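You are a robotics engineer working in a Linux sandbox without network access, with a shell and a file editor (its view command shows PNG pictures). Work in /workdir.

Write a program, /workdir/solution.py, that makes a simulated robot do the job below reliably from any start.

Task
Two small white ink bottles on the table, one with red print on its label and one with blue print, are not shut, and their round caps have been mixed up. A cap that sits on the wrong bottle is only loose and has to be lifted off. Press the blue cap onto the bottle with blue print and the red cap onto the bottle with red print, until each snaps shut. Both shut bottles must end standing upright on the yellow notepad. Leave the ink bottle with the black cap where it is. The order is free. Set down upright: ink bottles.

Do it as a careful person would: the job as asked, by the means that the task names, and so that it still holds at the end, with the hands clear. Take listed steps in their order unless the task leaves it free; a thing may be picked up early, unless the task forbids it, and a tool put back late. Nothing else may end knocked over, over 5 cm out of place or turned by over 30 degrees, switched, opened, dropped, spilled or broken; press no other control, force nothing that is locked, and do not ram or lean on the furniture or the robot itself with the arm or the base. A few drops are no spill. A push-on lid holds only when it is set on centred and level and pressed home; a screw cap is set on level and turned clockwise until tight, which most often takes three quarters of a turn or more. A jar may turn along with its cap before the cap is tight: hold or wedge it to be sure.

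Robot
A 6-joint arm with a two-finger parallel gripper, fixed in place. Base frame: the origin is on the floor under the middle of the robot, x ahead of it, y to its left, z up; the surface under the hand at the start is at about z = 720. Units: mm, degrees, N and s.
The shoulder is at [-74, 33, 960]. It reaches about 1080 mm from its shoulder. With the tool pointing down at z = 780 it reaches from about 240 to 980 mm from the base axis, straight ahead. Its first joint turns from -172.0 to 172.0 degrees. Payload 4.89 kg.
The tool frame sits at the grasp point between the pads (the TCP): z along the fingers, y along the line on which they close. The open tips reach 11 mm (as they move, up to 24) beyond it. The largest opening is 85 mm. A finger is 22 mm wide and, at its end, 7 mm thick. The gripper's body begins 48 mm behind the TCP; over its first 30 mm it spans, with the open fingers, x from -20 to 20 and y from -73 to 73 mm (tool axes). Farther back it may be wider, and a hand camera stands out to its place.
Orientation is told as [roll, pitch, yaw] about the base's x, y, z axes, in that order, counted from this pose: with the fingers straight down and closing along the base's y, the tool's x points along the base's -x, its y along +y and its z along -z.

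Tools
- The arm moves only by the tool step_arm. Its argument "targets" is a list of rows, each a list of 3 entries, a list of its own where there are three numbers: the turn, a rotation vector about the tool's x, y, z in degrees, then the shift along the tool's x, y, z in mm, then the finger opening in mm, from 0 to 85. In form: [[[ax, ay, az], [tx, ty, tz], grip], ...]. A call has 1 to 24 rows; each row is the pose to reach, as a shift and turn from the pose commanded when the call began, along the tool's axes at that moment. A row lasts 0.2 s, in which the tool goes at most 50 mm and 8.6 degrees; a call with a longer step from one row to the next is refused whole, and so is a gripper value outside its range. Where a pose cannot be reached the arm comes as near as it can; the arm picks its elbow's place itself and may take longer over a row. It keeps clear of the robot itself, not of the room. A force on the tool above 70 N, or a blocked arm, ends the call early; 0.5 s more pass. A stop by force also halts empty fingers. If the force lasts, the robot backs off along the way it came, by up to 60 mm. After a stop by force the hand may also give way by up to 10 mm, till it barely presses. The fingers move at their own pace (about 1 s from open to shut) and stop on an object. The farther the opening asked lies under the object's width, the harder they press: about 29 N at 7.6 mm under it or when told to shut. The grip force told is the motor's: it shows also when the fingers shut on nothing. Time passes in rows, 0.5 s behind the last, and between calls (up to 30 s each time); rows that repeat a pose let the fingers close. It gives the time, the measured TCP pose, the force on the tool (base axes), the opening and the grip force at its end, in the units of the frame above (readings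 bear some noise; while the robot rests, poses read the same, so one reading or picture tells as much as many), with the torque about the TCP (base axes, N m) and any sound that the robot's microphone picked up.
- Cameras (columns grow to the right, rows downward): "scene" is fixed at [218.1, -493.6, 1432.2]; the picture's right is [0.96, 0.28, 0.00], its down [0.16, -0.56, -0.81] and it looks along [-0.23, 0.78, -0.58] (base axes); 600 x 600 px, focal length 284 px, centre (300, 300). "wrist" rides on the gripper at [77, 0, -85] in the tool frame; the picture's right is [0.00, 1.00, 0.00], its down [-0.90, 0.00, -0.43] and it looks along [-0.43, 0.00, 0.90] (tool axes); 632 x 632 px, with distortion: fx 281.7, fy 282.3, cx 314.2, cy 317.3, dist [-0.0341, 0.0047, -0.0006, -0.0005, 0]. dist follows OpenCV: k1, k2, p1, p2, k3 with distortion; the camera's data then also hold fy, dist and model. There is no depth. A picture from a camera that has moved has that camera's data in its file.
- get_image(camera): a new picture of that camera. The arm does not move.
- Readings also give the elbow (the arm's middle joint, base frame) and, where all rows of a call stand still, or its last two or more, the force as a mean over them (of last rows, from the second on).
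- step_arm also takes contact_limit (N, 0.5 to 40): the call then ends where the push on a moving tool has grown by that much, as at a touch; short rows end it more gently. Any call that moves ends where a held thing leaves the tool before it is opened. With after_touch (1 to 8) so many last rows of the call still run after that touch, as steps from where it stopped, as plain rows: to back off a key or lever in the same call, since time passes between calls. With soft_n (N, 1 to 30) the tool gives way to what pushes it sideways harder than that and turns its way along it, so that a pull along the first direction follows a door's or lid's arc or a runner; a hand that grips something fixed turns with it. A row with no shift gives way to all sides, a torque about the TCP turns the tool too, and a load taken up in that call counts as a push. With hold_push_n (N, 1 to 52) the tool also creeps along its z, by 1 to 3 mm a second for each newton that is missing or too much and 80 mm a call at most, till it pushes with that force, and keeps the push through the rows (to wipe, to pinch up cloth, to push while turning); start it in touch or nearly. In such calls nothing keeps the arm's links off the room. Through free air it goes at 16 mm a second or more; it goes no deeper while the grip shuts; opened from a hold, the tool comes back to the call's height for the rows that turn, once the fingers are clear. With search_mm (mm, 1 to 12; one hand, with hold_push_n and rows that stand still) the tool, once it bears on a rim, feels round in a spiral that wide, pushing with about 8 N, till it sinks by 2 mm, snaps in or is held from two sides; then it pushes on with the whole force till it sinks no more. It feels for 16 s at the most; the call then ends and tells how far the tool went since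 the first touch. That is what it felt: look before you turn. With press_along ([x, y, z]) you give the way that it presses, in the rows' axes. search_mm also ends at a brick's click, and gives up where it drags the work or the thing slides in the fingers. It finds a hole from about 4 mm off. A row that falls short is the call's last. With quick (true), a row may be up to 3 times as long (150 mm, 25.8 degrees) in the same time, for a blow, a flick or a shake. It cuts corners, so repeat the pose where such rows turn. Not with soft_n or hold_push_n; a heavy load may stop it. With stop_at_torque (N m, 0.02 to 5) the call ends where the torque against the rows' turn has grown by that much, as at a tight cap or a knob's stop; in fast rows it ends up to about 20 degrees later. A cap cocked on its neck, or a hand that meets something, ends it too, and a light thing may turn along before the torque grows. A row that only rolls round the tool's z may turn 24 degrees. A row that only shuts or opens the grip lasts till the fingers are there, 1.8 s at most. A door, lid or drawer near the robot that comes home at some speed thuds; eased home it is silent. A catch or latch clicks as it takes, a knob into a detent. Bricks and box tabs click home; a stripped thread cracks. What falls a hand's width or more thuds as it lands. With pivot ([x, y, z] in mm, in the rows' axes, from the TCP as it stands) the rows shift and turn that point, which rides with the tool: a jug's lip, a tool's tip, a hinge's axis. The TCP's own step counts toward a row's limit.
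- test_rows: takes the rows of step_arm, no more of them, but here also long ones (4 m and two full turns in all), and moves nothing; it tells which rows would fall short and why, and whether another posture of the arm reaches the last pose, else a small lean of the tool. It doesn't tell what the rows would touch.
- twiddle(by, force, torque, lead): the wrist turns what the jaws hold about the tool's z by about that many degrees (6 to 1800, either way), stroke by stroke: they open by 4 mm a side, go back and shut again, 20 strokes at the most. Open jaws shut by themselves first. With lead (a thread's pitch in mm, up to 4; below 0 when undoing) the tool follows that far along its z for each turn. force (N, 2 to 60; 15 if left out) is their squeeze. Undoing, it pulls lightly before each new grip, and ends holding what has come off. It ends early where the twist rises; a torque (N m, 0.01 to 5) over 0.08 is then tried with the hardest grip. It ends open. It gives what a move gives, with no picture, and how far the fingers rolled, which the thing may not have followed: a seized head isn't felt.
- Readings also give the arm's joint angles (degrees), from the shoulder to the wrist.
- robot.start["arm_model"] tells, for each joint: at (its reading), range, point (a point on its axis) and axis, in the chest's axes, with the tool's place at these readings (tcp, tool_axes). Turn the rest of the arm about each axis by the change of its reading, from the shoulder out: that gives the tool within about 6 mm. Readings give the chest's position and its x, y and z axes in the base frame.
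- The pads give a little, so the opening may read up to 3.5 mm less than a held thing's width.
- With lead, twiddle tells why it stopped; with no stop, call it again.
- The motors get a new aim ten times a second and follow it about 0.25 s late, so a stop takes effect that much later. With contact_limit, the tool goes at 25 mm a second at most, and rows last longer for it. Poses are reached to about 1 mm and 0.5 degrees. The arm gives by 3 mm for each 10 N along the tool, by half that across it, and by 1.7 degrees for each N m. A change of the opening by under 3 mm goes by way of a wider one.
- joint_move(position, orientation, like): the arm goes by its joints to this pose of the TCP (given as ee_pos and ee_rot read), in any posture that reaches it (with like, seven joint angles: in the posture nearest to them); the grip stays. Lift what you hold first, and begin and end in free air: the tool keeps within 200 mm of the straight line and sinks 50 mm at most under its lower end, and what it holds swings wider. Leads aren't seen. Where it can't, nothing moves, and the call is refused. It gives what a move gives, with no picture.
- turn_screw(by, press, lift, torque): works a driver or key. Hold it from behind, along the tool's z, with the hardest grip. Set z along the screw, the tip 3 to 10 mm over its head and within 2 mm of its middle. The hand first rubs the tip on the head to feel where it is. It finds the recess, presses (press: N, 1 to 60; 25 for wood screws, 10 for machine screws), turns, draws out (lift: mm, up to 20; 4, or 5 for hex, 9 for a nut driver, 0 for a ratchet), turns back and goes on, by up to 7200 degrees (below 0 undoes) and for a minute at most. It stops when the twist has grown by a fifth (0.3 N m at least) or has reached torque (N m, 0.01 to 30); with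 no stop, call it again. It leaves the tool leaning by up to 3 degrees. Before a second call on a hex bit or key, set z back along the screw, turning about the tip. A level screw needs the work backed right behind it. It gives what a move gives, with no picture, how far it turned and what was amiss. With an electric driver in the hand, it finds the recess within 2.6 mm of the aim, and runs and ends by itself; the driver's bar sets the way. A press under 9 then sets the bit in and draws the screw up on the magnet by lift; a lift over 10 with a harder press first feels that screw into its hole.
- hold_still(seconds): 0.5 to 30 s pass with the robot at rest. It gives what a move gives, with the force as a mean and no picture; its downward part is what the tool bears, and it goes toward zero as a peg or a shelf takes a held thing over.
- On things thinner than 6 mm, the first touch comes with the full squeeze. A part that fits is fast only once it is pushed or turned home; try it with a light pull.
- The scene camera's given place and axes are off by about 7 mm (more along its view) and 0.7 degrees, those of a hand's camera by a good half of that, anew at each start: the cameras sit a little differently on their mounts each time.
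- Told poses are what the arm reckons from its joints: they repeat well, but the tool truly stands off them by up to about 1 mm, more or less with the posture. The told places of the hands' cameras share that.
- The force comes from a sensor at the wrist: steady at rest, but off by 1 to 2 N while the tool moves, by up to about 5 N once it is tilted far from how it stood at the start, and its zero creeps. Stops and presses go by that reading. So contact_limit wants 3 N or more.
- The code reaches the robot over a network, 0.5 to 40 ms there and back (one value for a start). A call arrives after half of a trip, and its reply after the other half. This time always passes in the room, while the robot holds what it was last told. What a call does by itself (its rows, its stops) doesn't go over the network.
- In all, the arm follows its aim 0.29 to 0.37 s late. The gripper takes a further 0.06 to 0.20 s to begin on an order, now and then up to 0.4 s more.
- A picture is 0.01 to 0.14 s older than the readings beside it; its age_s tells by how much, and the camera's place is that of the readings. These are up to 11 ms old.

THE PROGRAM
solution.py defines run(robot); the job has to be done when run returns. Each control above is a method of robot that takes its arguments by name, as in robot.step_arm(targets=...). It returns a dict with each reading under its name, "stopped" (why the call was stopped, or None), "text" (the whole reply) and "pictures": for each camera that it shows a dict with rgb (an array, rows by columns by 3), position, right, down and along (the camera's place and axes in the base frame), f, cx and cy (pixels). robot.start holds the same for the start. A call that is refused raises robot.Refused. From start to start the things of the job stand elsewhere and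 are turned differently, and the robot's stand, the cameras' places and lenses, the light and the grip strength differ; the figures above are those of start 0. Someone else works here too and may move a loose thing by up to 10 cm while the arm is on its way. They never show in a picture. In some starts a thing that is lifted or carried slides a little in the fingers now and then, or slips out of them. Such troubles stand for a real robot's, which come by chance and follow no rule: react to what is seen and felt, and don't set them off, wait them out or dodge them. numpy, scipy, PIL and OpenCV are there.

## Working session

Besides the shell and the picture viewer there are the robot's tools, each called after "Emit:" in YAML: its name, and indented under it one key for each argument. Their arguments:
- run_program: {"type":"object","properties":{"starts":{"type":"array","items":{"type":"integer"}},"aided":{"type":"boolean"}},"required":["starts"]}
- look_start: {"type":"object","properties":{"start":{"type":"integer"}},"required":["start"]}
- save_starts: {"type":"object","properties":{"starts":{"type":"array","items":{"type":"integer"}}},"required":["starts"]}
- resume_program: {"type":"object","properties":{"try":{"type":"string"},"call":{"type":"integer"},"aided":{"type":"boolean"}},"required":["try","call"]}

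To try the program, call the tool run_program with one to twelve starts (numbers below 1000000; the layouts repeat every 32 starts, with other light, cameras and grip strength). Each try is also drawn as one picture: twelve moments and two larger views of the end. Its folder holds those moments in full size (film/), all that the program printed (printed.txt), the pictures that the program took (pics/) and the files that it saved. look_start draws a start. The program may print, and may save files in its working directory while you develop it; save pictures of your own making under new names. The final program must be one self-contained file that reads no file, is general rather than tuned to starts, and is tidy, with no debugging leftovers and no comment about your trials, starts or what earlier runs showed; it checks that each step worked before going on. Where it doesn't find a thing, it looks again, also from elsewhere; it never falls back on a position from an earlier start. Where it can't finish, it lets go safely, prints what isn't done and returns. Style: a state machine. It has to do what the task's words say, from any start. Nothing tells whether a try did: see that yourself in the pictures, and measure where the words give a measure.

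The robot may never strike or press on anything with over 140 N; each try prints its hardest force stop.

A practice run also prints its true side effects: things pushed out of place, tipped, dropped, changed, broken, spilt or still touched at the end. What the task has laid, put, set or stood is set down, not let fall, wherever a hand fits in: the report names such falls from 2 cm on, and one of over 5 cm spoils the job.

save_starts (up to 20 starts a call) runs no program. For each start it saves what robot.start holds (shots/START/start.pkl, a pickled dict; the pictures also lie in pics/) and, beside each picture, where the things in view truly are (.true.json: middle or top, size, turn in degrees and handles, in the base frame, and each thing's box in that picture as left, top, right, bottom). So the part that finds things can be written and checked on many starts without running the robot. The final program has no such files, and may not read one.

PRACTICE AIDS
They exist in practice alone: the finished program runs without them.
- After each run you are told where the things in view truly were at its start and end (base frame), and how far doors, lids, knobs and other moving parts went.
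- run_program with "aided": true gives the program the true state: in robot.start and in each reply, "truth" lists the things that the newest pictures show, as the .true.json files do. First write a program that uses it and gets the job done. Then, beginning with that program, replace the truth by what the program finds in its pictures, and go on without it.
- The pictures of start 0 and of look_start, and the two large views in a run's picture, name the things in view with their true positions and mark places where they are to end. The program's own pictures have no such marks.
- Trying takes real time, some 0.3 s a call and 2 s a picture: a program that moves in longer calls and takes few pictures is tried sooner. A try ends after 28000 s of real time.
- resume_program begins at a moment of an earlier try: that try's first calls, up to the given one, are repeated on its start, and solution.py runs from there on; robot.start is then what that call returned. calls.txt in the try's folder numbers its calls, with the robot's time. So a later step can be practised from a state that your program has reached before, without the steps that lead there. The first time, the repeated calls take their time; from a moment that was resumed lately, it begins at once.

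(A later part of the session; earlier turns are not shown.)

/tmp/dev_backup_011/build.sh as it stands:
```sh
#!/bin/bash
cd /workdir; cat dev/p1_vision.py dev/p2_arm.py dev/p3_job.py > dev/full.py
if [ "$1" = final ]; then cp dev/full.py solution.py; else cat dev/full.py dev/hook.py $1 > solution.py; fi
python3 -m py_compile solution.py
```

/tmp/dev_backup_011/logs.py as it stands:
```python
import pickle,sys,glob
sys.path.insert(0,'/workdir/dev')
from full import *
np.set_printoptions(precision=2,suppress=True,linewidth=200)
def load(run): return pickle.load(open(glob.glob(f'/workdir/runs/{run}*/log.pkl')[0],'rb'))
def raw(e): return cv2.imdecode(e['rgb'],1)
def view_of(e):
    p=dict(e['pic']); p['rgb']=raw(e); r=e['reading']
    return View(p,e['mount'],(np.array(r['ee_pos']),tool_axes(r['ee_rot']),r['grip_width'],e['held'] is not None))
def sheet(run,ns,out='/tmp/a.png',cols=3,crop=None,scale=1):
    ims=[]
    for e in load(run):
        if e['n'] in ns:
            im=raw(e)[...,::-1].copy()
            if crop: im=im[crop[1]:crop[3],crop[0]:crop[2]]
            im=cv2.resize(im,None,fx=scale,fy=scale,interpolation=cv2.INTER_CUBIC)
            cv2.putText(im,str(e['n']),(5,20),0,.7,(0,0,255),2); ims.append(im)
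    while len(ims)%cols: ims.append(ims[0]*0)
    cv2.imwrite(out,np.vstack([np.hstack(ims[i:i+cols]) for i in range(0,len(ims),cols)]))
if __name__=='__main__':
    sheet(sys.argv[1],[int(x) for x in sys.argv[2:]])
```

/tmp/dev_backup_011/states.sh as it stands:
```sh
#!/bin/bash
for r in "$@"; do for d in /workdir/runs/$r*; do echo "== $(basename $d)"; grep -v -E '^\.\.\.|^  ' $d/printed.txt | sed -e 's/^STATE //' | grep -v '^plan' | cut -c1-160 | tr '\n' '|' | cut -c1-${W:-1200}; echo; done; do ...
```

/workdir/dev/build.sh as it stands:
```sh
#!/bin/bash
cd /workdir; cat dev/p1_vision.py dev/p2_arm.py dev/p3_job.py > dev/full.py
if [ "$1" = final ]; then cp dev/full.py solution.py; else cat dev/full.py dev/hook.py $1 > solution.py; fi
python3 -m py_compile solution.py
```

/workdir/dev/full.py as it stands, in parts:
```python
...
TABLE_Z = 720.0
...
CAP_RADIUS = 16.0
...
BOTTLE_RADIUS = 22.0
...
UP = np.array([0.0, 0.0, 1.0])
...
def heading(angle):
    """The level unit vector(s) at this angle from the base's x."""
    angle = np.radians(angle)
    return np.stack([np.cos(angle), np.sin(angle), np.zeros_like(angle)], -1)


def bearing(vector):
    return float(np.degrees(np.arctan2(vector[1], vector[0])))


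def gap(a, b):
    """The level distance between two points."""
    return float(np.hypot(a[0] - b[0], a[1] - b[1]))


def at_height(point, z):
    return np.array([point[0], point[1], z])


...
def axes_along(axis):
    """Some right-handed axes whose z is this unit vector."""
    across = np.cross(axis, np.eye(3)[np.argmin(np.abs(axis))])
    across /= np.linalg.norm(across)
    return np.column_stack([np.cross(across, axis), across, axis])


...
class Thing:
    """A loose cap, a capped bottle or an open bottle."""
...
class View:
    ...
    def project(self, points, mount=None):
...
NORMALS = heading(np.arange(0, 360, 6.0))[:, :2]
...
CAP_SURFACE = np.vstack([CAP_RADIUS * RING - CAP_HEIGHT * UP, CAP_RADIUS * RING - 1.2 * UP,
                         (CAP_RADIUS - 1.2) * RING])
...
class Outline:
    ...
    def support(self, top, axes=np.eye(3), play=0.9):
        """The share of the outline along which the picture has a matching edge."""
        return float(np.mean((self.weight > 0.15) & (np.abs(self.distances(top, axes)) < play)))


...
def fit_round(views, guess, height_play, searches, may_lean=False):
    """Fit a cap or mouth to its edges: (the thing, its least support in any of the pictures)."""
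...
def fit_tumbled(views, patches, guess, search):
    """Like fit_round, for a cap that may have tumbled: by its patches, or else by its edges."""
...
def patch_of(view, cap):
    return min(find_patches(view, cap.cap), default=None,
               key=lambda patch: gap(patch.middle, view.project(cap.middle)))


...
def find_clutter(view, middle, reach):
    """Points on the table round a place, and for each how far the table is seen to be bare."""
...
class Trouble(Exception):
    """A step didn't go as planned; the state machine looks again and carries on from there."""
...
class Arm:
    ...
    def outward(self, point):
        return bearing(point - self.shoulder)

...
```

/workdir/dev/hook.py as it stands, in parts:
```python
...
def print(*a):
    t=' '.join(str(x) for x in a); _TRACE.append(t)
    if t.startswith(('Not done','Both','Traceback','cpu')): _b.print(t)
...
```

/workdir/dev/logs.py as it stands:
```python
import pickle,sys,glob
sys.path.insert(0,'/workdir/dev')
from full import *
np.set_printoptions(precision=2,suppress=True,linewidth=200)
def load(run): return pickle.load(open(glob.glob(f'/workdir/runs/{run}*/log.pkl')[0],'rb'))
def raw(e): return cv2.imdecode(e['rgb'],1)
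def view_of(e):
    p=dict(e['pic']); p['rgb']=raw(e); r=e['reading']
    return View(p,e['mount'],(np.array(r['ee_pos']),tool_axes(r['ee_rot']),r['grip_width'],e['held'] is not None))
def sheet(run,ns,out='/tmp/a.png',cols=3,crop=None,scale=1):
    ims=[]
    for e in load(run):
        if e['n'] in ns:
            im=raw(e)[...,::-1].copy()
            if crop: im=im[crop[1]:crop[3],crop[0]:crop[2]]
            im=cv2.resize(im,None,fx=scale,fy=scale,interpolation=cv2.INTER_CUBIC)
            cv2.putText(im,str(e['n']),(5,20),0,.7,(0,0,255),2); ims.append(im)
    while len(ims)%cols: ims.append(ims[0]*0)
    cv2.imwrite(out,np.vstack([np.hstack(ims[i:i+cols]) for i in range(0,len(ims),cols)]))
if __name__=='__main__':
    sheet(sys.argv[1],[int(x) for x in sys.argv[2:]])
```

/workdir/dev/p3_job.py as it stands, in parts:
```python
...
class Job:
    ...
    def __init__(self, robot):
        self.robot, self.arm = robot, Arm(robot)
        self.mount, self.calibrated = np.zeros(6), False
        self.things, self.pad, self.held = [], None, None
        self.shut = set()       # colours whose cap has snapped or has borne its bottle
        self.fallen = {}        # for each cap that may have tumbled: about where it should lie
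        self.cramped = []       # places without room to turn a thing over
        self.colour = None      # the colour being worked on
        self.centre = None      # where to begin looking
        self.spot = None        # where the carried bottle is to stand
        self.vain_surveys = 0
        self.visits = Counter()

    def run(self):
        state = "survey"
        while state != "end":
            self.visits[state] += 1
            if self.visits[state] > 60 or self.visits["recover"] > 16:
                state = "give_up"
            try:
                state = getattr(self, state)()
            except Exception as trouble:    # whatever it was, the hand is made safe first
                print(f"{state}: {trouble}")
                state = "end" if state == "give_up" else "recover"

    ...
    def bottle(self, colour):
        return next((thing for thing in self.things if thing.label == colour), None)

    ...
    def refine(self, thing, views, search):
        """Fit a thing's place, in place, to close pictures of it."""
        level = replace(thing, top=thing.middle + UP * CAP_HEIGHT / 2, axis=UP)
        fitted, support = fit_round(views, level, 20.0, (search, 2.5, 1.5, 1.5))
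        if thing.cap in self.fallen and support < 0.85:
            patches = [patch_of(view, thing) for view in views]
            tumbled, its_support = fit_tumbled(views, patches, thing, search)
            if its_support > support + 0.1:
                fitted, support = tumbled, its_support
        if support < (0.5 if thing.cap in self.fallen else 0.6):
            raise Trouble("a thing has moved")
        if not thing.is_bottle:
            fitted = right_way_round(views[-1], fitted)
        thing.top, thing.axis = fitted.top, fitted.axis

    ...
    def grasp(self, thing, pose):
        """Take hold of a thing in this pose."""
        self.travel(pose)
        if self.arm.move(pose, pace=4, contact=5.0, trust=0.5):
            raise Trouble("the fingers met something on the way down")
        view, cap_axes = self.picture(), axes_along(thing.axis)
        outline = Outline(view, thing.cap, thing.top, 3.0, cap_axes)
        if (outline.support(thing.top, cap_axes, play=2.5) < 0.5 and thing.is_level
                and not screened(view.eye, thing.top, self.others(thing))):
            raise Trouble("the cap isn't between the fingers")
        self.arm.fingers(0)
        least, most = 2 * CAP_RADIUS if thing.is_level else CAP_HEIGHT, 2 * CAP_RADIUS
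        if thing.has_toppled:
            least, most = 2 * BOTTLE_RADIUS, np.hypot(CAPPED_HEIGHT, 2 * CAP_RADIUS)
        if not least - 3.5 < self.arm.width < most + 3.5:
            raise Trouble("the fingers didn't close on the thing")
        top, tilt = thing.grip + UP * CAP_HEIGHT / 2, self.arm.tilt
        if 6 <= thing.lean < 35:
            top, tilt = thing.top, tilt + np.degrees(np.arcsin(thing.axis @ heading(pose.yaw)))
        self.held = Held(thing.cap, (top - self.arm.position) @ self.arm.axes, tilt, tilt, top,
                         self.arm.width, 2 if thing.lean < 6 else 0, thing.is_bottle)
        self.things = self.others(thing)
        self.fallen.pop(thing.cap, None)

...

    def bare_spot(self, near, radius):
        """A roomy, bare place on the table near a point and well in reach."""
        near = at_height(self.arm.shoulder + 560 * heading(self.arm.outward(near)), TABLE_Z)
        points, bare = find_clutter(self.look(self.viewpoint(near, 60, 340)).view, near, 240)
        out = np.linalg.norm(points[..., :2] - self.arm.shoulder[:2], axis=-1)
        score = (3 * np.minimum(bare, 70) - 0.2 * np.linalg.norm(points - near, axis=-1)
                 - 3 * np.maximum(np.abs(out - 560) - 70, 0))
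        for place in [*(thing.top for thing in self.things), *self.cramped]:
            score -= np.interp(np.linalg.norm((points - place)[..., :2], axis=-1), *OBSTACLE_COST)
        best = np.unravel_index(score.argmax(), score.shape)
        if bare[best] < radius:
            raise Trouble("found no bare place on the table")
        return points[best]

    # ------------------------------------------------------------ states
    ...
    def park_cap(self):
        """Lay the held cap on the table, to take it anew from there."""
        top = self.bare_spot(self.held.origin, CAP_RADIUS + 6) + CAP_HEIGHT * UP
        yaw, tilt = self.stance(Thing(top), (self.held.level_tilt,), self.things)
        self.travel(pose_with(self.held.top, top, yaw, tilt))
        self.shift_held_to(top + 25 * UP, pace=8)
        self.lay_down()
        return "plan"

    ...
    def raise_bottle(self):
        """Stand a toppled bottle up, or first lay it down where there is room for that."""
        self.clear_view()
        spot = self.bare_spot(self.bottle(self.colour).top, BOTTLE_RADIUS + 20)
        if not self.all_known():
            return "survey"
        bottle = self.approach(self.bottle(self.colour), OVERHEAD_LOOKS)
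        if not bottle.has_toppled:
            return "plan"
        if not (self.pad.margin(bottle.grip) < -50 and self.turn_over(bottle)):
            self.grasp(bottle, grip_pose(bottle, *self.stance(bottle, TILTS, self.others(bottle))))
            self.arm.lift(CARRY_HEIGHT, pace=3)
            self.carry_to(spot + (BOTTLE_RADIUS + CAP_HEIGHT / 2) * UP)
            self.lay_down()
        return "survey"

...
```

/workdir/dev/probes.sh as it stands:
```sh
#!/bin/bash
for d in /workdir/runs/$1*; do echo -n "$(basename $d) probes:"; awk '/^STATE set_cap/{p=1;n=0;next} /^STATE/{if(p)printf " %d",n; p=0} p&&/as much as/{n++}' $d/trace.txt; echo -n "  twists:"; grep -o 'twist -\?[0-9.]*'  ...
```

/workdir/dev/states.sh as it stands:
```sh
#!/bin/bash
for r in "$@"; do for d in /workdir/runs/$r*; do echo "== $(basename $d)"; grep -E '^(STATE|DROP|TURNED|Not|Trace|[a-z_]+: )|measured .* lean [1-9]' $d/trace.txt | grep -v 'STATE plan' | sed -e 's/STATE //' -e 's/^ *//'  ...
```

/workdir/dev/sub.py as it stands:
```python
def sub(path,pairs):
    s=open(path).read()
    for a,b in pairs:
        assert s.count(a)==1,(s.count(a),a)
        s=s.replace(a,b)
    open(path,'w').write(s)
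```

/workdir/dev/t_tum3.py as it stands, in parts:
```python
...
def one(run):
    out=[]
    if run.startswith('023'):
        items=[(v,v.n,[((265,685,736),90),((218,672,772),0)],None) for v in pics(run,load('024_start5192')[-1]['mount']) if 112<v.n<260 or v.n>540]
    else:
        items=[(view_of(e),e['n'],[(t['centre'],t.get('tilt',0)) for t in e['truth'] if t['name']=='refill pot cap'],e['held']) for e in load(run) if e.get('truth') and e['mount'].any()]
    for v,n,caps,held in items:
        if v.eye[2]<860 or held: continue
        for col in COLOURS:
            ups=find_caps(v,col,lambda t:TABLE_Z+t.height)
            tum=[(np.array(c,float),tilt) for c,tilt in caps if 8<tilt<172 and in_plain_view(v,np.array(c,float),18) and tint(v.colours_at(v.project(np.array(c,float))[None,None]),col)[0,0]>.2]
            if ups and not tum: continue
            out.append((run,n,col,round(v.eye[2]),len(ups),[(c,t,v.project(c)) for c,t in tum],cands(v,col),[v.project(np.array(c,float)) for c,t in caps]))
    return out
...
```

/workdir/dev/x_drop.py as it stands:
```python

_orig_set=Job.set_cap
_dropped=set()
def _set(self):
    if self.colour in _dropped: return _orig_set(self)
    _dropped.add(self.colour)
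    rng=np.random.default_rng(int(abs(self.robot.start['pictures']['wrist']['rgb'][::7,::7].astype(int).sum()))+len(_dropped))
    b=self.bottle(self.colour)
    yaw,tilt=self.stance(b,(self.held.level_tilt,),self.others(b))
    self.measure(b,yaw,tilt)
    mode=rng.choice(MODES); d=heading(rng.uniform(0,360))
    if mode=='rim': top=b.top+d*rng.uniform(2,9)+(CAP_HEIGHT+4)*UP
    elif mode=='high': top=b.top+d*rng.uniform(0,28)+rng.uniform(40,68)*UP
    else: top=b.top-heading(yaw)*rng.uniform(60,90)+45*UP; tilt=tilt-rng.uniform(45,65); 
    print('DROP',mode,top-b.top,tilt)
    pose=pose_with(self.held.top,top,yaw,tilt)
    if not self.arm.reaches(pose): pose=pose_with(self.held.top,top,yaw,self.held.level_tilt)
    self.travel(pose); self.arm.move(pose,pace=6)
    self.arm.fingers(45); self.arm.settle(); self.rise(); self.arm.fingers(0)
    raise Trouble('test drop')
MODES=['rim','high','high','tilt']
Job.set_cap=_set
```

View /tmp/a.png

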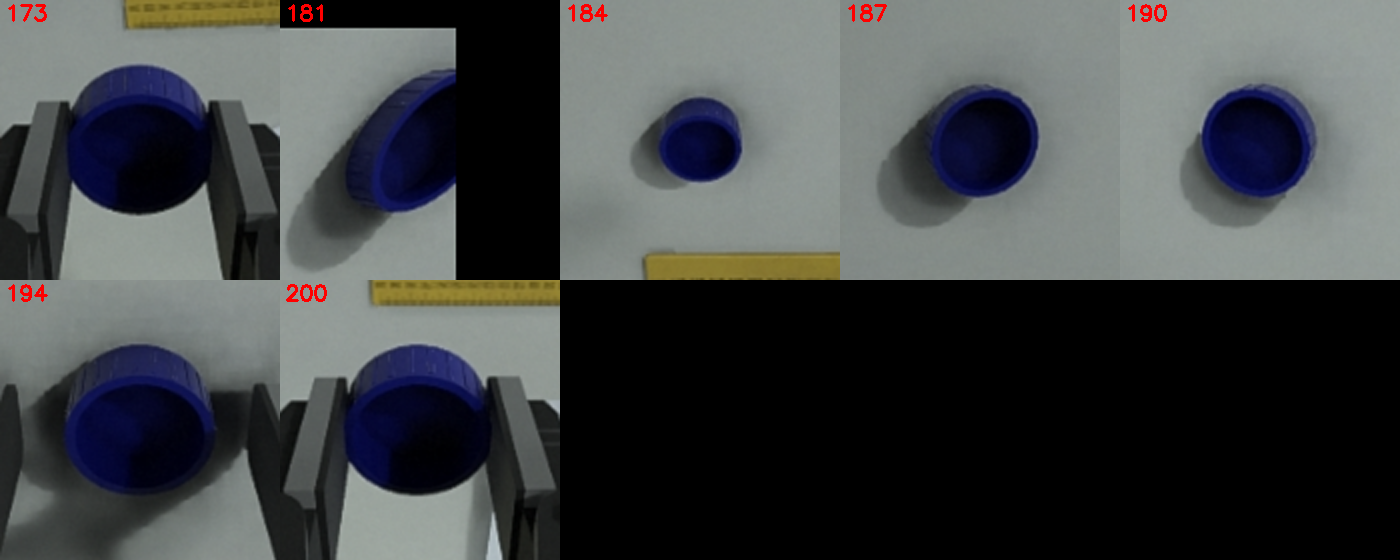

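```bash
cd /workdir && cat > /tmp/t3.py <<'E'
import sys,re,glob; sys.path.insert(0,'/workdir/dev')
from logs import *
for d in sorted(glob.glob('/workdir/runs/02[358]_start*')):
    run=d.split('/')[-1]
    try: T=open(d+'/trace.txt').read().split('\n'); L={e['n']:e for e in load(run+'/../'+run)} if 0 else {e['n']:e for e in pickle.load(open(d+'/log.pkl','rb'))}
    except Exception: continue
    last=None
    for i,l in enumerate(T):
        m=re.match(r'\s+measured (red|blue) \[(.*)\] lean (\d+)',l)
        if not m or int(m[3])==0: continue
        ns=[int(x.split()[0][1:]) for x in T[i-6:i] if 'picture' in x][-2:]
        top=np.array(m[2].split(),float)
        if last is not None and gap(last,top)<0.7: continue
        last=top
        es=[L[n] for n in ns]; c=[x for e in es for x in (e['truth'] or []) if x['name']=='refill pot cap' and gap(x['centre'],top)<25]
        if not c: continue
        c=c[0]; views=[view_of(e) for e in es]
        mid=np.array(c['centre'],float)+[0.7,-0.6,0]
        level=Thing(mid+UP*6.7,m[1])
        f,s=fit_round(views,level,20.,(7,2.5,1.5,1.5))
        f2,s2=fit_round(views,level,20.,(3,1.5,1.5))
        patches=[patch_of(v,level) for v in views]
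        def share(t):
            ax=axes_along(t.axis); surf=t.top+CAP_SURFACE[::3]@ax.T
            return max(np.abs(np.max(v.project(surf)@NORMALS.T,axis=0)-p.extent).mean()/p.extent.mean() for v,p in zip(views,patches))
        def dev(t):
            ax=axes_along(t.axis); surf=t.top+CAP_SURFACE[::3]@ax.T
            return max(np.abs(np.max(v.project(surf)@NORMALS.T,axis=0)-p.extent).mean() for v,p in zip(views,patches))
        if all(patches):
            t,ts=fit_tumbled(views,patches,level,7)
            print(run,ns,'true tilt',c['tilt'],'meas',m[3],'level sup %.2f/%.2f dev %.2f/%.2f'%(s,s2,dev(f),dev(f2)),f.top-level.top,'| tumbled lean %.0f sup %.2f dev %.2f'%(t.lean,ts,dev(t)))
E
python3 /tmp/t3.py
```

```text
025_start12 [191, 194] true tilt 180 meas 180 level sup 0.88/0.88 dev 0.67/0.67 [-0.01 -0.35  0.36] | tumbled lean 7 sup 1.00 dev 0.37
025_start12 [213, 216] true tilt 90 meas 90 level sup 0.13/0.15 dev 4.99/4.98 [-0.05 -0.68 -0.95] | tumbled lean 90 sup 1.00 dev 0.68
025_start22 [123, 126] true tilt 180 meas 173 level sup 0.70/0.70 dev 0.67/0.67 [-0.16  1.75  1.74] | tumbled lean 7 sup 1.00 dev 0.37
025_start22 [172, 175] true tilt 90 meas 87 level sup 0.17/0.20 dev 6.17/4.92 [2.96 0.48 0.96] | tumbled lean 88 sup 1.00 dev 1.00
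025_start40 [126, 129] true tilt 30 meas 28 level sup 0.45/0.38 dev 1.66/1.33 [-1.1   0.54 -2.38] | tumbled lean 28 sup 1.00 dev 0.41
025_start40 [226, 229] true tilt 180 meas 180 level sup 0.93/0.93 dev 0.70/0.70 [ 0.49 -0.45  0.97] | tumbled lean 6 sup 1.00 dev 0.35
025_start40 [275, 278] true tilt 90 meas 90 level sup 0.33/0.35 dev 3.79/3.86 [-0.81  0.38 -2.57] | tumbled lean 90 sup 1.00 dev 1.06
025_start5192 [110, 113] true tilt 180 meas 180 level sup 0.97/0.97 dev 0.68/0.68 [-0.62 -0.5   0.89] | tumbled lean 1 sup 1.00 dev 0.36
025_start5192 [132, 135] true tilt 90 meas 90 level sup 0.27/0.27 dev 4.76/4.76 [-1.1  -0.53 -0.17] | tumbled lean 90 sup 1.00 dev 0.92
025_start5192 [217, 220] true tilt 180 meas 180 level sup 0.92/0.92 dev 0.68/0.68 [-0.86 -0.73  0.89] | tumbled lean 3 sup 1.00 dev 0.36
025_start5192 [244, 247] true tilt 180 meas 180 level sup 0.97/0.97 dev 0.67/0.67 [-0.8  -0.    1.06] | tumbled lean 4 sup 1.00 dev 0.33
025_start5192 [266, 269] true tilt 90 meas 90 level sup 0.27/0.27 dev 4.71/4.71 [-0.82 -0.46 -0.4 ] | tumbled lean 90 sup 1.00 dev 0.55
025_start8 [202, 205] true tilt 180 meas 180 level sup 0.97/0.98 dev 0.70/0.70 [-0.27  1.    0.35] | tumbled lean 6 sup 1.00 dev 0.33
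025_start8 [252, 255] true tilt 90 meas 90 level sup 0.25/0.32 dev 3.89/3.79 [-0.92  1.8  -4.08] | tumbled lean 90 sup 1.00 dev 1.17
028_start11 [123, 126] true tilt 180 meas 180 level sup 0.97/0.97 dev 0.72/0.72 [0.16 1.36 0.78] | tumbled lean 5 sup 1.00 dev 0.35
028_start11 [172, 175] true tilt 90 meas 88 level sup 0.15/0.23 dev 6.97/4.01 [-1.51 -2.62 -1.88] | tumbled lean 88 sup 1.00 dev 0.48
028_start11 [206, 209] true tilt 180 meas 180 level sup 0.93/0.93 dev 0.57/0.57 [-0.16  1.4   0.6 ] | tumbled lean 5 sup 1.00 dev 0.28
028_start11 [254, 257] true tilt 90 meas 88 level sup 0.17/0.20 dev 7.56/4.11 [-1.06 -3.02 -2.11] | tumbled lean 88 sup 1.00 dev 0.49
028_start11 [284, 287] true tilt 90 meas 87 level sup 0.13/0.23 dev 6.41/4.03 [ 0.63 -2.67 -0.25] | tumbled lean 87 sup 1.00 dev 0.41
028_start11 [371, 374] true tilt 180 meas 180 level sup 0.93/0.93 dev 0.87/0.87 [-0.06  1.48  0.28] | tumbled lean 4 sup 1.00 dev 0.43
028_start11 [407, 410] true tilt 180 meas 180 level sup 0.97/0.97 dev 0.60/0.60 [-0.38  1.65  0.48] | tumbled lean 4 sup 1.00 dev 0.32
028_start11 [429, 432] true tilt 90 meas 90 level sup 0.25/0.28 dev 4.53/4.50 [-0.42  0.42 -1.09] | tumbled lean 90 sup 1.00 dev 0.85
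028_start11 [485, 488] true tilt 180 meas 180 level sup 0.97/0.97 dev 0.65/0.65 [0.03 1.46 0.58] | tumbled lean 5 sup 1.00 dev 0.33
028_start11 [507, 510] true tilt 90 meas 90 level sup 0.33/0.32 dev 4.04/4.03 [ 0.65  1.7  -2.47] | tumbled lean 90 sup 1.00 dev 0.71
028_start14 [188, 191] true tilt 180 meas 180 level sup 0.92/0.92 dev 0.69/0.69 [-0.61  1.7   0.33] | tumbled lean 5 sup 1.00 dev 0.34
028_start14 [215, 218] true tilt 180 meas 180 level sup 0.97/0.97 dev 0.80/0.80 [-0.71  0.97  0.86] | tumbled lean 6 sup 1.00 dev 0.31
028_start14 [263, 266] true tilt 90 meas 87 level sup 0.22/0.08 dev 4.19/4.55 [-0.46  2.66 -0.75] | tumbled lean 87 sup 1.00 dev 0.45
028_start14 [293, 296] true tilt 90 meas 89 level sup 0.25/0.25 dev 4.05/4.05 [ 0.43  2.47 -0.76] | tumbled lean 89 sup 1.00 dev 0.86
028_start14 [318, 321] true tilt 0 meas 7 level sup 0.83/0.83 dev 0.74/0.74 [-0.27  1.3  -0.6 ] | tumbled lean 7 sup 1.00 dev 0.37
028_start14 [383, 386] true tilt 180 meas 180 level sup 0.95/0.95 dev 0.72/0.72 [-0.7   1.17  0.64] | tumbled lean 3 sup 1.00 dev 0.32
028_start14 [405, 408] true tilt 90 meas 89 level sup 0.23/0.23 dev 4.86/4.86 [-1.22  0.61 -0.03] | tumbled lean 89 sup 1.00 dev 0.68
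028_start17 [195, 198] true tilt 180 meas 180 level sup 0.57/0.57 dev 59.35/59.35 [-0.13  0.57  0.98] | tumbled lean 1 sup 0.58 dev 59.34
028_start29 [78, 81] true tilt 29 meas 29 level sup 0.28/0.47 dev 1.74/1.94 [ 0.   -1.15 -1.06] | tumbled lean 29 sup 1.00 dev 0.33
028_start29 [228, 231] true tilt 180 meas 141 level sup 0.68/0.68 dev 1.19/1.19 [-0.94 -0.21  0.39] | tumbled lean 39 sup 1.00 dev 1.06
028_start29 [255, 258] true tilt 180 meas 180 level sup 0.90/0.90 dev 0.73/0.73 [-0.22 -0.49  0.89] | tumbled lean 9 sup 1.00 dev 0.41
028_start29 [277, 280] true tilt 90 meas 90 level sup 0.28/0.28 dev 4.47/4.47 [-0.57 -0.42 -0.86] | tumbled lean 90 sup 1.00 dev 0.52
028_start30 [133, 136] true tilt 180 meas 180 level sup 0.87/0.87 dev 0.79/0.79 [ 0.08  0.03 -0.05] | tumbled lean 12 sup 1.00 dev 0.48
028_start30 [187, 190] true tilt 180 meas 136 level sup 0.80/0.80 dev 0.73/0.73 [-0.1   0.64  0.11] | tumbled lean 44 sup 1.00 dev 1.14
028_start30 [241, 244] true tilt 180 meas 148 level sup 0.80/0.80 dev 0.69/0.69 [-0.38  0.78  0.02] | tumbled lean 32 sup 1.00 dev 0.90
028_start30 [274, 277] true tilt 180 meas 135 level sup 0.78/0.78 dev 0.72/0.72 [-0.51  0.68  0.51] | tumbled lean 45 sup 1.00 dev 0.99
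028_start30 [311, 314] true tilt 180 meas 16 level sup 0.82/0.82 dev 0.69/0.69 [-0.35  0.29 -0.07] | tumbled lean 16 sup 1.00 dev 0.52
028_start30 [338, 341] true tilt 180 meas 137 level sup 0.78/0.78 dev 0.72/0.72 [-0.71  0.02 -0.03] | tumbled lean 43 sup 1.00 dev 0.99
028_start30 [419, 422] true tilt 180 meas 18 level sup 0.80/0.80 dev 0.69/0.69 [-0.25  0.2   0.12] | tumbled lean 18 sup 1.00 dev 0.54
028_start30 [446, 449] true tilt 180 meas 138 level sup 0.82/0.82 dev 0.64/0.64 [-0.09  0.14 -0.33] | tumbled lean 42 sup 1.00 dev 1.04
028_start30 [495, 498] true tilt 90 meas 90 level sup 0.18/0.18 dev 4.65/4.63 [ 0.14  0.59 -0.79] | tumbled lean 90 sup 1.00 dev 1.15
028_start30 [520, 523] true tilt 0 meas 3 level sup 0.82/0.82 dev 0.57/0.57 [-0.65 -0.06 -1.79] | tumbled lean 3 sup 1.00 dev 0.49
028_start30 [596, 599] true tilt 180 meas 180 level sup 0.95/0.95 dev 0.63/0.63 [ 0.23 -0.31  0.16] | tumbled lean 6 sup 1.00 dev 0.29
028_start30 [623, 626] true tilt 180 meas 180 level sup 0.95/0.95 dev 0.59/0.59 [-0.66  0.52 -0.07] | tumbled lean 3 sup 1.00 dev 0.33
028_start30 [645, 648] true tilt 90 meas 89 level sup 0.35/0.33 dev 3.91/3.88 [-1.11  0.76 -2.15] | tumbled lean 89 sup 1.00 dev 1.18
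028_start6 [191, 194] true tilt 180 meas 180 level sup 0.93/0.93 dev 0.63/0.63 [-0.88  0.73  0.95] | tumbled lean 2 sup 1.00 dev 0.41
028_start6 [218, 221] true tilt 180 meas 180 level sup 0.95/0.95 dev 0.69/0.69 [-1.64  0.57  0.38] | tumbled lean 42 sup 1.00 dev 1.00
028_start6 [240, 243] true tilt 90 meas 90 level sup 0.28/0.27 dev 4.51/4.52 [-2.08  0.57 -0.47] | tumbled lean 90 sup 1.00 dev 0.57
```

```bash
cd /workdir/dev && python3 - <<'E'
from sub import sub
sub('p3_job.py',[
("if thing.cap in self.fallen and support < 0.85:","if thing.cap in self.fallen and support < (0.85 if thing.is_bottle else 0.65):"),
("""        if (outline.support(thing.top, cap_axes, play=2.5) < 0.5 and thing.is_level
""","""        if (outline.support(thing.top, cap_axes, play=2.5) < 0.5 and thing.cap not in self.fallen
"""),
])
E
grep -n "fallen" p3_job.py
```

```text
81:        self.fallen = {}        # for each cap that may have tumbled: about where it should lie
140:        """Whether to take a sighting for true: other things can pass for one that has fallen."""
151:        return (gap(seen.top, self.fallen[seen.cap]) < 400
184:        things = find_things(view, self.level_of, self.unheld_colours(), self.fallen, self.shut)
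288:        if thing.cap in self.fallen and support < (0.85 if thing.is_bottle else 0.65):
293:        if support < (0.5 if thing.cap in self.fallen else 0.6):
358:        if (outline.support(thing.top, cap_axes, play=2.5) < 0.5 and thing.cap not in self.fallen
373:        self.fallen.pop(thing.cap, None)
416:        self.fallen[colour] = top
541:        hints = [*self.fallen.values(), *(thing.top for thing in self.things if thing.is_bottle)]
561:                self.fallen.setdefault(colour, at_height(self.centre, TABLE_Z))
669:        self.fallen[self.colour] = self.bottle(self.colour).top
674:        del self.fallen[self.colour]
749:                self.fallen[self.held.colour] = at_height(self.held_top(), TABLE_Z)
754:            self.fallen[self.held.colour] = self.held.origin
```

```bash
cd /workdir && dev/build.sh dev/x_drop.py
```

```text
(no output)
```

Emit:
run_program:
  starts: [17,30,2,19,24,27]
  aided: true

```text
start 17: the program ran to its end; ended at 544 s after 374 calls; force stops 0; side effects: none; picture: runs/029_start17/film.png
truly, at the start (base frame, mm): ink refill pot middle [226.0, 680.0, 748.0], turned 100.0 degrees; ink refill pot middle [250.0, 741.0, 748.0], turned 0.0 degrees; test log pad middle [109.0, 955.0, 724.0], turned -113.0 degrees; ruler middle [-140.0, 688.0, 721.0], turned 2.0 degrees; marker cap middle [-418.0, 678.0, 732.0], turned -92.0 degrees
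truly, at the end (base frame, mm): ink refill pot middle [77.0, 931.0, 756.0], turned 112.0 degrees; ink refill pot middle [144.0, 893.0, 756.0], turned 9.0 degrees; test log pad middle [113.0, 954.0, 724.0], turned -113.0 degrees; marker cap middle [135.0, 1096.0, 846.0], turned 46.0 degrees; marker cap middle [147.0, 1110.0, 848.0], turned 41.0 degrees; marker cap middle [130.0, 1115.0, 848.0], turned 21.0 degrees; marker cap middle [145.0, 1126.0, 848.0], turned -71.0 degrees; refill pot cap middle [77.0, 931.0, 780.0], turned -46.0 degrees; refill pot cap middle [144.0, 893.0, 780.0], turned -52.0 degrees; marker middle [120.0, 1104.0, 794.0], turned 46.0 degrees; marker middle [133.0, 1114.0, 794.0], turned 41.0 degrees; marker middle [118.0, 1121.0, 795.0], turned 21.0 degrees; pen cup middle [121.0, 1119.0, 773.0], turned 0.0 degrees; paper strip middle [-126.0, 931.0, 724.0], its own corners [[-172.0, 782.0, 720.0], [-79.0, 783.0, 738.0], [-82.0, 1080.0, 733.0], [-176.0, 1079.0, 720.0]], 100% lying open
Both bottles are shut and stand on the notepad.
cpu 27 visits {'survey': 3, 'calibrate': 1, 'plan': 17, 'take_cap': 9, 'set_cap': 4, 'recover': 2, 'press_cap': 2, 'take_bottle': 2, 'carry_bottle': 2, 'park_cap': 1, 'verify': 1}

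start 30: the program ran to its end; ended at 788 s after 552 calls; force stops 0; side effects: none; picture: runs/029_start30/film.png
truly, at the start (base frame, mm): ink refill pot middle [254.0, 619.0, 748.0], turned 116.0 degrees; ink refill pot middle [300.0, 496.0, 748.0], turned 0.0 degrees; test log pad middle [207.0, 864.0, 724.0], turned -170.0 degrees; ruler middle [-90.0, 638.0, 721.0], turned 2.0 degrees; marker cap middle [-368.0, 628.0, 732.0], turned -92.0 degrees; marker cap middle [-368.0, 691.0, 732.0], turned 92.0 degrees; marker middle [-417.0, 658.0, 731.0], turned 88.0 degrees; marker middle [-423.0, 628.0, 731.0], turned -92.0 degrees; tray of untested markers middle [-420.0, 675.0, 727.0], turned 0.0 degrees
truly, at the end (base frame, mm): ink refill pot middle [181.0, 852.0, 756.0], turned 123.0 degrees; ink refill pot middle [317.0, 486.0, 748.0], turned -8.0 degrees; test log pad middle [207.0, 864.0, 724.0], turned -170.0 degrees; refill pot cap middle [317.0, 486.0, 772.0], turned -15.0 degrees; refill pot cap middle [510.0, 506.0, 772.0], turned 0.0 degrees; ink refill pot middle [510.0, 506.0, 748.0], turned 0.0 degrees; refill pot cap middle [181.0, 852.0, 780.0], turned -129.0 degrees; ruler middle [-90.0, 638.0, 721.0], turned 2.0 degrees
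Not done: the red bottle isn't seen to stand on the notepad.
cpu 56 visits {'survey': 17, 'calibrate': 1, 'plan': 30, 'take_cap': 11, 'set_cap': 4, 'recover': 17, 'park_cap': 13, 'press_cap': 2, 'take_bottle': 2, 'carry_bottle': 2}

start 2: the program ran to its end; ended at 429 s after 311 calls; force stops 0; side effects: none; picture: runs/029_start2/film.png
truly, at the start (base frame, mm): ink refill pot middle [565.0, 609.0, 748.0], turned -114.0 degrees; ink refill pot middle [594.0, 311.0, 748.0], turned -45.0 degrees; test log pad middle [812.0, 525.0, 724.0], turned 76.0 degrees; refill pot cap middle [594.0, 311.0, 772.0], turned -45.0 degrees; refill pot cap middle [749.0, 170.0, 772.0], turned -45.0 degrees; ink refill pot middle [749.0, 170.0, 748.0], turned -45.0 degrees; refill pot cap middle [756.0, 333.0, 727.0], turned -45.0 degrees
truly, at the end (base frame, mm): ink refill pot middle [831.0, 497.0, 756.0], turned -131.0 degrees; ink refill pot middle [752.0, 494.0, 756.0], turned -40.0 degrees; test log pad middle [812.0, 525.0, 724.0], turned 76.0 degrees; refill pot cap middle [831.0, 497.0, 780.0], turned -44.0 degrees; refill pot cap middle [752.0, 494.0, 780.0], turned -129.0 degrees; marker cap middle [835.0, 715.0, 846.0], turned 1.0 degrees; marker cap middle [853.0, 717.0, 848.0], turned -4.0 degrees; marker cap middle [863.0, 730.0, 848.0], turned -116.0 degrees; marker cap middle [845.0, 733.0, 848.0], turned -24.0 degrees; marker middle [846.0, 729.0, 794.0], turned -4.0 degrees; marker middle [829.0, 731.0, 794.0], turned 1.0 degrees; pen cup middle [840.0, 741.0, 773.0], turned -45.0 degrees; refill pot cap middle [749.0, 170.0, 772.0], turned -45.0 degrees; ink refill pot middle [749.0, 170.0, 748.0], turned -45.0 degrees
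Both bottles are shut and stand on the notepad.
cpu 22 visits {'survey': 3, 'calibrate': 1, 'plan': 15, 'take_cap': 6, 'set_cap': 4, 'recover': 2, 'push_cap': 1, 'park_cap': 2, 'press_cap': 2, 'take_bottle': 2, 'carry_bottle': 2, 'verify': 1}

start 19: the program ran to its end; ended at 520 s after 375 calls; force stops 0; side effects: refill red/cap on the floor; picture: runs/029_start19/film.png
truly, at the start (base frame, mm): ink refill pot middle [150.0, 471.0, 748.0], turned 0.0 degrees; ink refill pot middle [300.0, 471.0, 748.0], turned 0.0 degrees; test log pad middle [227.0, 701.0, 724.0], turned -136.0 degrees; refill pot cap middle [510.0, 481.0, 772.0], turned 0.0 degrees; ink refill pot middle [510.0, 481.0, 748.0], turned 0.0 degrees; refill pot cap middle [300.0, 471.0, 772.0], turned 0.0 degrees
truly, at the end (base frame, mm): ink refill pot middle [150.0, 471.0, 748.0], turned 0.0 degrees; ink refill pot middle [300.0, 471.0, 748.0], turned 0.0 degrees; test log pad middle [223.0, 761.0, 724.0], turned -136.0 degrees; refill pot cap middle [150.0, 471.0, 772.0], turned -149.0 degrees; refill pot cap middle [510.0, 481.0, 772.0], turned 0.0 degrees; ink refill pot middle [510.0, 481.0, 748.0], turned 0.0 degrees
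Not done: the blue bottle isn't seen to stand on the notepad; the red bottle isn't shut; the red bottle isn't seen to stand on the notepad.
cpu 79 visits {'survey': 6, 'calibrate': 1, 'plan': 6, 'take_cap': 3, 'set_cap': 3, 'recover': 2, 'press_cap': 1, 'give_up': 1}

start 24: the program ran to its end; ended at 423 s after 309 calls; force stops 0; side effects: none; picture: runs/029_start24/film.png
truly, at the start (base frame, mm): ink refill pot middle [659.0, 379.0, 748.0], turned 156.0 degrees; ink refill pot middle [738.0, 314.0, 748.0], turned -45.0 degrees; test log pad middle [1018.0, 394.0, 724.0], turned 143.0 degrees; refill pot cap middle [738.0, 314.0, 772.0], turned -45.0 degrees; ruler middle [423.0, 550.0, 721.0], turned -43.0 degrees
truly, at the end (base frame, mm): ink refill pot middle [1016.0, 331.0, 756.0], turned 143.0 degrees; ink refill pot middle [956.0, 379.0, 756.0], turned -47.0 degrees; test log pad middle [1018.0, 394.0, 724.0], turned 143.0 degrees; refill pot cap middle [956.0, 379.0, 780.0], turned -25.0 degrees; refill pot cap middle [1016.0, 331.0, 780.0], turned -145.0 degrees; refill pot cap middle [894.0, 173.0, 772.0], turned -45.0 degrees; marker cap middle [924.0, 646.0, 848.0], turned -4.0 degrees; marker cap middle [906.0, 644.0, 846.0], turned 1.0 degrees; marker cap middle [934.0, 659.0, 848.0], turned -116.0 degrees; marker cap middle [916.0, 662.0, 848.0], turned -24.0 degrees; ink refill pot middle [894.0, 173.0, 748.0], turned -45.0 degrees; marker middle [917.0, 658.0, 794.0], turned -4.0 degrees; marker middle [900.0, 660.0, 794.0], turned 1.0 degrees; marker middle [929.0, 672.0, 795.0], turned -116.0 degrees; pen cup middle [911.0, 670.0, 773.0], turned -45.0 degrees
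Both bottles are shut and stand on the notepad.
cpu 25 visits {'survey': 3, 'calibrate': 1, 'plan': 13, 'take_cap': 5, 'set_cap': 4, 'recover': 2, 'push_cap': 1, 'park_cap': 1, 'press_cap': 2, 'take_bottle': 2, 'carry_bottle': 2, 'verify': 1}

start 27: the program ran to its end; ended at 389 s after 287 calls; force stops 0; side effects: none; picture: runs/029_start27/film.png
truly, at the start (base frame, mm): ink refill pot middle [150.0, 505.0, 748.0], turned 0.0 degrees; ink refill pot middle [300.0, 505.0, 748.0], turned 0.0 degrees; test log pad middle [241.0, 812.0, 724.0], turned 32.0 degrees; refill pot cap middle [510.0, 515.0, 772.0], turned 0.0 degrees; ink refill pot middle [510.0, 515.0, 748.0], turned 0.0 degrees; refill pot cap middle [300.0, 505.0, 772.0], turned 0.0 degrees
truly, at the end (base frame, mm): ink refill pot middle [208.0, 757.0, 756.0], turned -1.0 degrees; ink refill pot middle [249.0, 691.0, 756.0], turned 10.0 degrees; test log pad middle [238.0, 744.0, 724.0], turned 32.0 degrees; refill pot cap middle [249.0, 691.0, 780.0], turned 1.0 degrees; refill pot cap middle [208.0, 757.0, 780.0], turned 37.0 degrees; marker cap middle [185.0, 1046.0, 846.0], turned 46.0 degrees; marker cap middle [197.0, 1060.0, 848.0], turned 41.0 degrees; marker cap middle [180.0, 1065.0, 848.0], turned 21.0 degrees; marker cap middle [195.0, 1076.0, 848.0], turned -71.0 degrees; marker middle [170.0, 1054.0, 794.0], turned 46.0 degrees; marker middle [183.0, 1064.0, 794.0], turned 41.0 degrees; refill pot cap middle [510.0, 515.0, 772.0], turned 0.0 degrees; marker middle [168.0, 1071.0, 795.0], turned 21.0 degrees; pen cup middle [171.0, 1069.0, 773.0], turned 0.0 degrees; ink refill pot middle [510.0, 515.0, 748.0], turned 0.0 degrees; ruler middle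 [-90.0, 638.0, 721.0], turned 2.0 degrees
Both bottles are shut and stand on the notepad.
cpu 20 visits {'survey': 3, 'calibrate': 1, 'plan': 13, 'take_cap': 5, 'set_cap': 4, 'recover': 2, 'push_cap': 1, 'park_cap': 1, 'press_cap': 2, 'take_bottle': 2, 'carry_bottle': 2, 'verify': 1}
```

```bash
cd /workdir && W=4500 dev/states.sh 029_start30 029_start19 029_start17
```

```text
== 029_start30
survey|calibrate|take_cap blue|DROP tilt [-24.87 -79.12  45.  ] -53.2866619407216|set_cap: test drop|recover blue|survey blue|take_cap red|set_cap: a move was stopped (stopped in row 8: the held thing left the tool; the commanded pose is n|recover red|survey red|take_cap blue|measured blue [226.3  561.85 720.34] lean 180 to -180|TURNED False|take_cap: the fingers met something on the way down|recover blue|survey blue|take_cap blue|measured blue [226.6  562.05 720.53] lean 180 to -180|TURNED False|park_cap blue|park_cap: a move was stopped (stopped in row 8: the held thing left the tool; the commanded pose is |recover blue|survey blue|take_cap blue|set_cap blue|press_cap blue|take_bottle blue|carry_bottle blue|take_cap red|measured red [366.52 684.19 720.61] lean 180 to -180|TURNED False|park_cap red|park_cap: a move was stopped (stopped in row 1: the held thing left the tool; the commanded pose is |recover red|survey red|take_cap red|measured red [366.69 683.6  720.6 ] lean 180 to -180|TURNED False|park_cap red|park_cap: a move was stopped (stopped in row 9: the held thing left the tool; the commanded pose is |recover red|survey red|take_cap red|measured red [413.15 424.47 720.66] lean 180 to -180|TURNED True|take_cap red|measured red [409.08 425.54 735.19] lean 89 to 126|TURNED False|park_cap red|take_cap red|measured red [558.61 411.42 736.04] lean 90 to -49|TURNED False|park_cap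 red|park_cap: found no bare place on the table|recover red|survey red|park_cap red|park_cap: found no bare place on the table|recover red|survey red|park_cap red|park_cap: found no bare place on the table|recover red|survey red|park_cap red|park_cap: found no bare place on the table|recover red|survey red|park_cap red|park_cap: found no bare place on the table|recover red|survey red|park_cap red|park_cap: found no bare place on the table|recover red|survey red|park_cap red|park_cap: found no bare place on the table|recover red|survey red|park_cap red|park_cap: found no bare place on the table|recover red|survey red|park_cap red|park_cap: found no bare place on the table|recover red|survey red|survey: a move was stopped (stopped in row 12: the held thing left the tool; the commanded pose is n|recover red|survey red|take_cap red|set_cap red|press_cap red|take_bottle red|carry_bottle red|carry_bottle: a move was stopped (stopped in row 1: the held thing left the tool; the commanded pose|give_up red|Not done: the red bottle isn't seen to stand on the notepad.|

== 029_start19
survey|calibrate|take_cap blue|DROP high [ 6.21 21.31 49.56] -0.10004107424541524|set_cap: test drop|recover blue|survey blue|take_cap blue|set_cap blue|press_cap blue|take_cap red|DROP high [  3.15 -19.26  61.58] 0.1|set_cap: test drop|recover red|survey red|survey red|survey red|survey red|give_up red|Not done: the blue bottle isn't seen to stand on the notepad; the red bottle isn't shut; the red bot|

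== 029_start17
survey|calibrate|take_cap blue|DROP tilt [-14.62 -59.84  45.  ] -48.53838938354212|set_cap: test drop|recover blue|survey blue|take_cap red|DROP high [-9.7  16.41 56.08] -0.0|set_cap: test drop|recover red|survey red|take_cap blue|measured blue [188.53 531.45 721.19] lean 180 to -180|TURNED True|take_cap blue|measured blue [194.45 536.03 735.13] lean 89 to 47|TURNED True|take_cap blue|set_cap blue|press_cap blue|take_bottle blue|carry_bottle blue|take_cap red|measured red [200.1  849.11 721.41] lean 180 to -180|TURNED False|park_cap red|take_cap red|measured red [151.03 551.91 720.94] lean 180 to -180|TURNED True|take_cap red|measured red [163.07 556.13 735.53] lean 89 to 80|TURNED True|take_cap red|set_cap red|press_cap red|take_bottle red|carry_bottle red|verify red|
```

```bash
cd /workdir/dev && python3 - <<'E'
from sub import sub
sub('p3_job.py',[
("""        best = np.unravel_index(score.argmax(), score.shape)
        if bare[best] < radius:
            raise Trouble("found no bare place on the table")
        return points[best]
""","""        roomy = bare >= radius
        if not roomy.any():
            raise Trouble("found no bare place on the table")
        return points[roomy][score[roomy].argmax()]
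"""),
("""self.visits[state] > 60 or self.visits["recover"] > 16""","""self.visits[state] > 90 or self.visits["recover"] > 24"""),
])
E
cd ..; python3 - <<'E'
import sys; sys.path.insert(0,'dev')
from logs import *
T=open('runs/029_start30/trace.txt').read().split('\n')
idx=[i for i,l in enumerate(T) if 'found no bare' in l][0]
n=[int(x.split()[0][1:]) for x in T[idx-6:idx] if 'picture' in x][-1]
print('\n'.join(t[:200] for t in T[idx-6:idx+1]))
e=[e for e in load('029_start30') if e['n']==n][0]; v=view_of(e)
sh=np.array([60,0,960.]); near=at_height(sh+560*heading(bearing(np.array([558,411,0])-sh)),720)
pts,bare=find_clutter(v,near,240)
b=cv2.resize((np.clip(bare/70,0,1)*255).astype(np.uint8)[::-1],(632,632)); b=np.dstack([b,b,255*(b>80).astype(np.uint8)])
cv2.imwrite('/tmp/a.png',np.hstack([raw(e)[...,::-1],b])); print(near)
E
```

```text
STATE plan red
STATE park_cap red
  #373 524.4 p[554.1, 416.8, 823.1] r[0.1, 0.0, 39.4] f[0.8, -0.2, 0.6] g13.1/27 ['mean force: [0.51, -0.31, 0.69]'] TRUE cap in hand [ 0.59 -0.59 18.1 ] tilt 93
  #374 526.9 p[502.2, 371.2, 974.8] r[0.3, 0.1, 40.4] f[0.8, -0.2, 0.6] g13.1/28 ['mean force: [0.59, -0.64, 0.65]'] TRUE cap in hand [ 0.25 -0.12 17.8 ] tilt 92
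  #376 picture
     saw [(None, 'B', 'red', [300.0, 495.9, 776.0])]
park_cap: found no bare place on the table
[491.91 356.45 720.  ]
```

View /tmp/a.png

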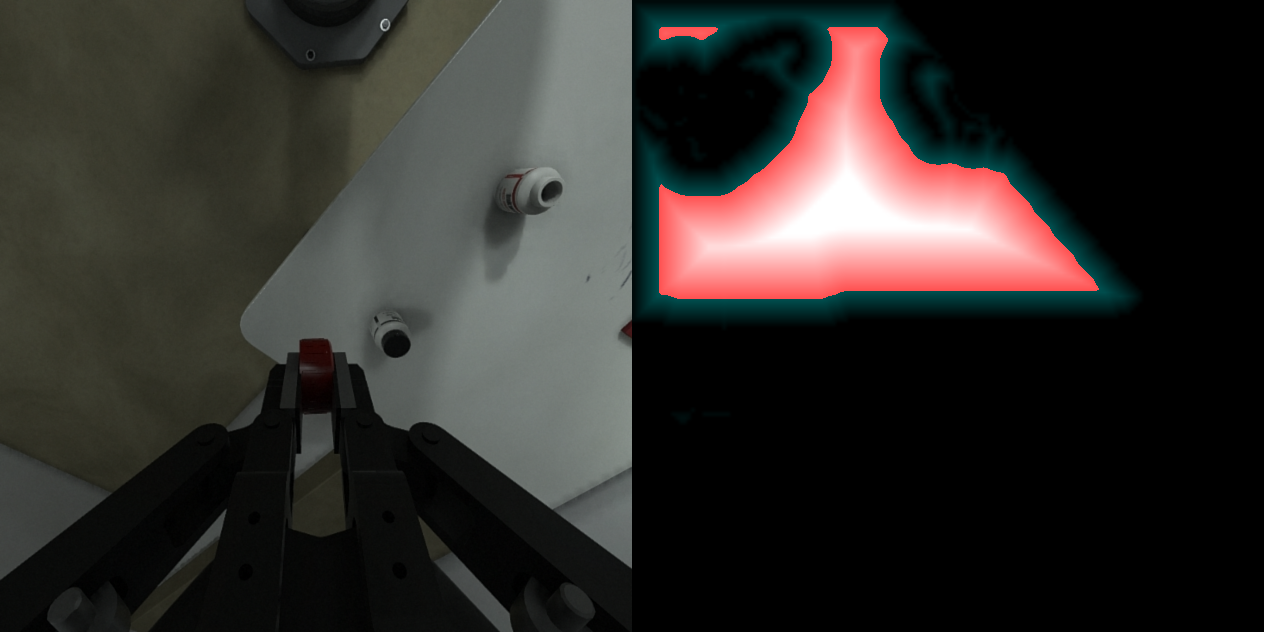

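```bash
cd /workdir/dev && python3 - <<'E'
from sub import sub
sub('p3_job.py',[
("""    def bare_spot(self, near, radius):
        \"\"\"A roomy, bare place on the table near a point and well in reach.\"\"\"
        near = at_height(self.arm.shoulder + 560 * heading(self.arm.outward(near)), TABLE_Z)
""","""    def bare_spot(self, radius):
        \"\"\"A roomy, bare place on the table that is well in reach.\"\"\"
        near = at_height(self.arm.shoulder + 560 * heading(self.arm.outward(self.centre)), TABLE_Z)
"""),
("self.bare_spot(self.held.origin, CAP_RADIUS + 6)","self.bare_spot(CAP_RADIUS + 6)"),
("self.bare_spot(self.bottle(self.colour).top, BOTTLE_RADIUS + 20)","self.bare_spot(BOTTLE_RADIUS + 20)"),
("        self.centre = None      # where to begin looking","        self.centre = None      # about the middle of the job's things"),
])
E
./build.sh dev/x_topple.py; awk 'length>100' full.py
```

```text
(no output)
```

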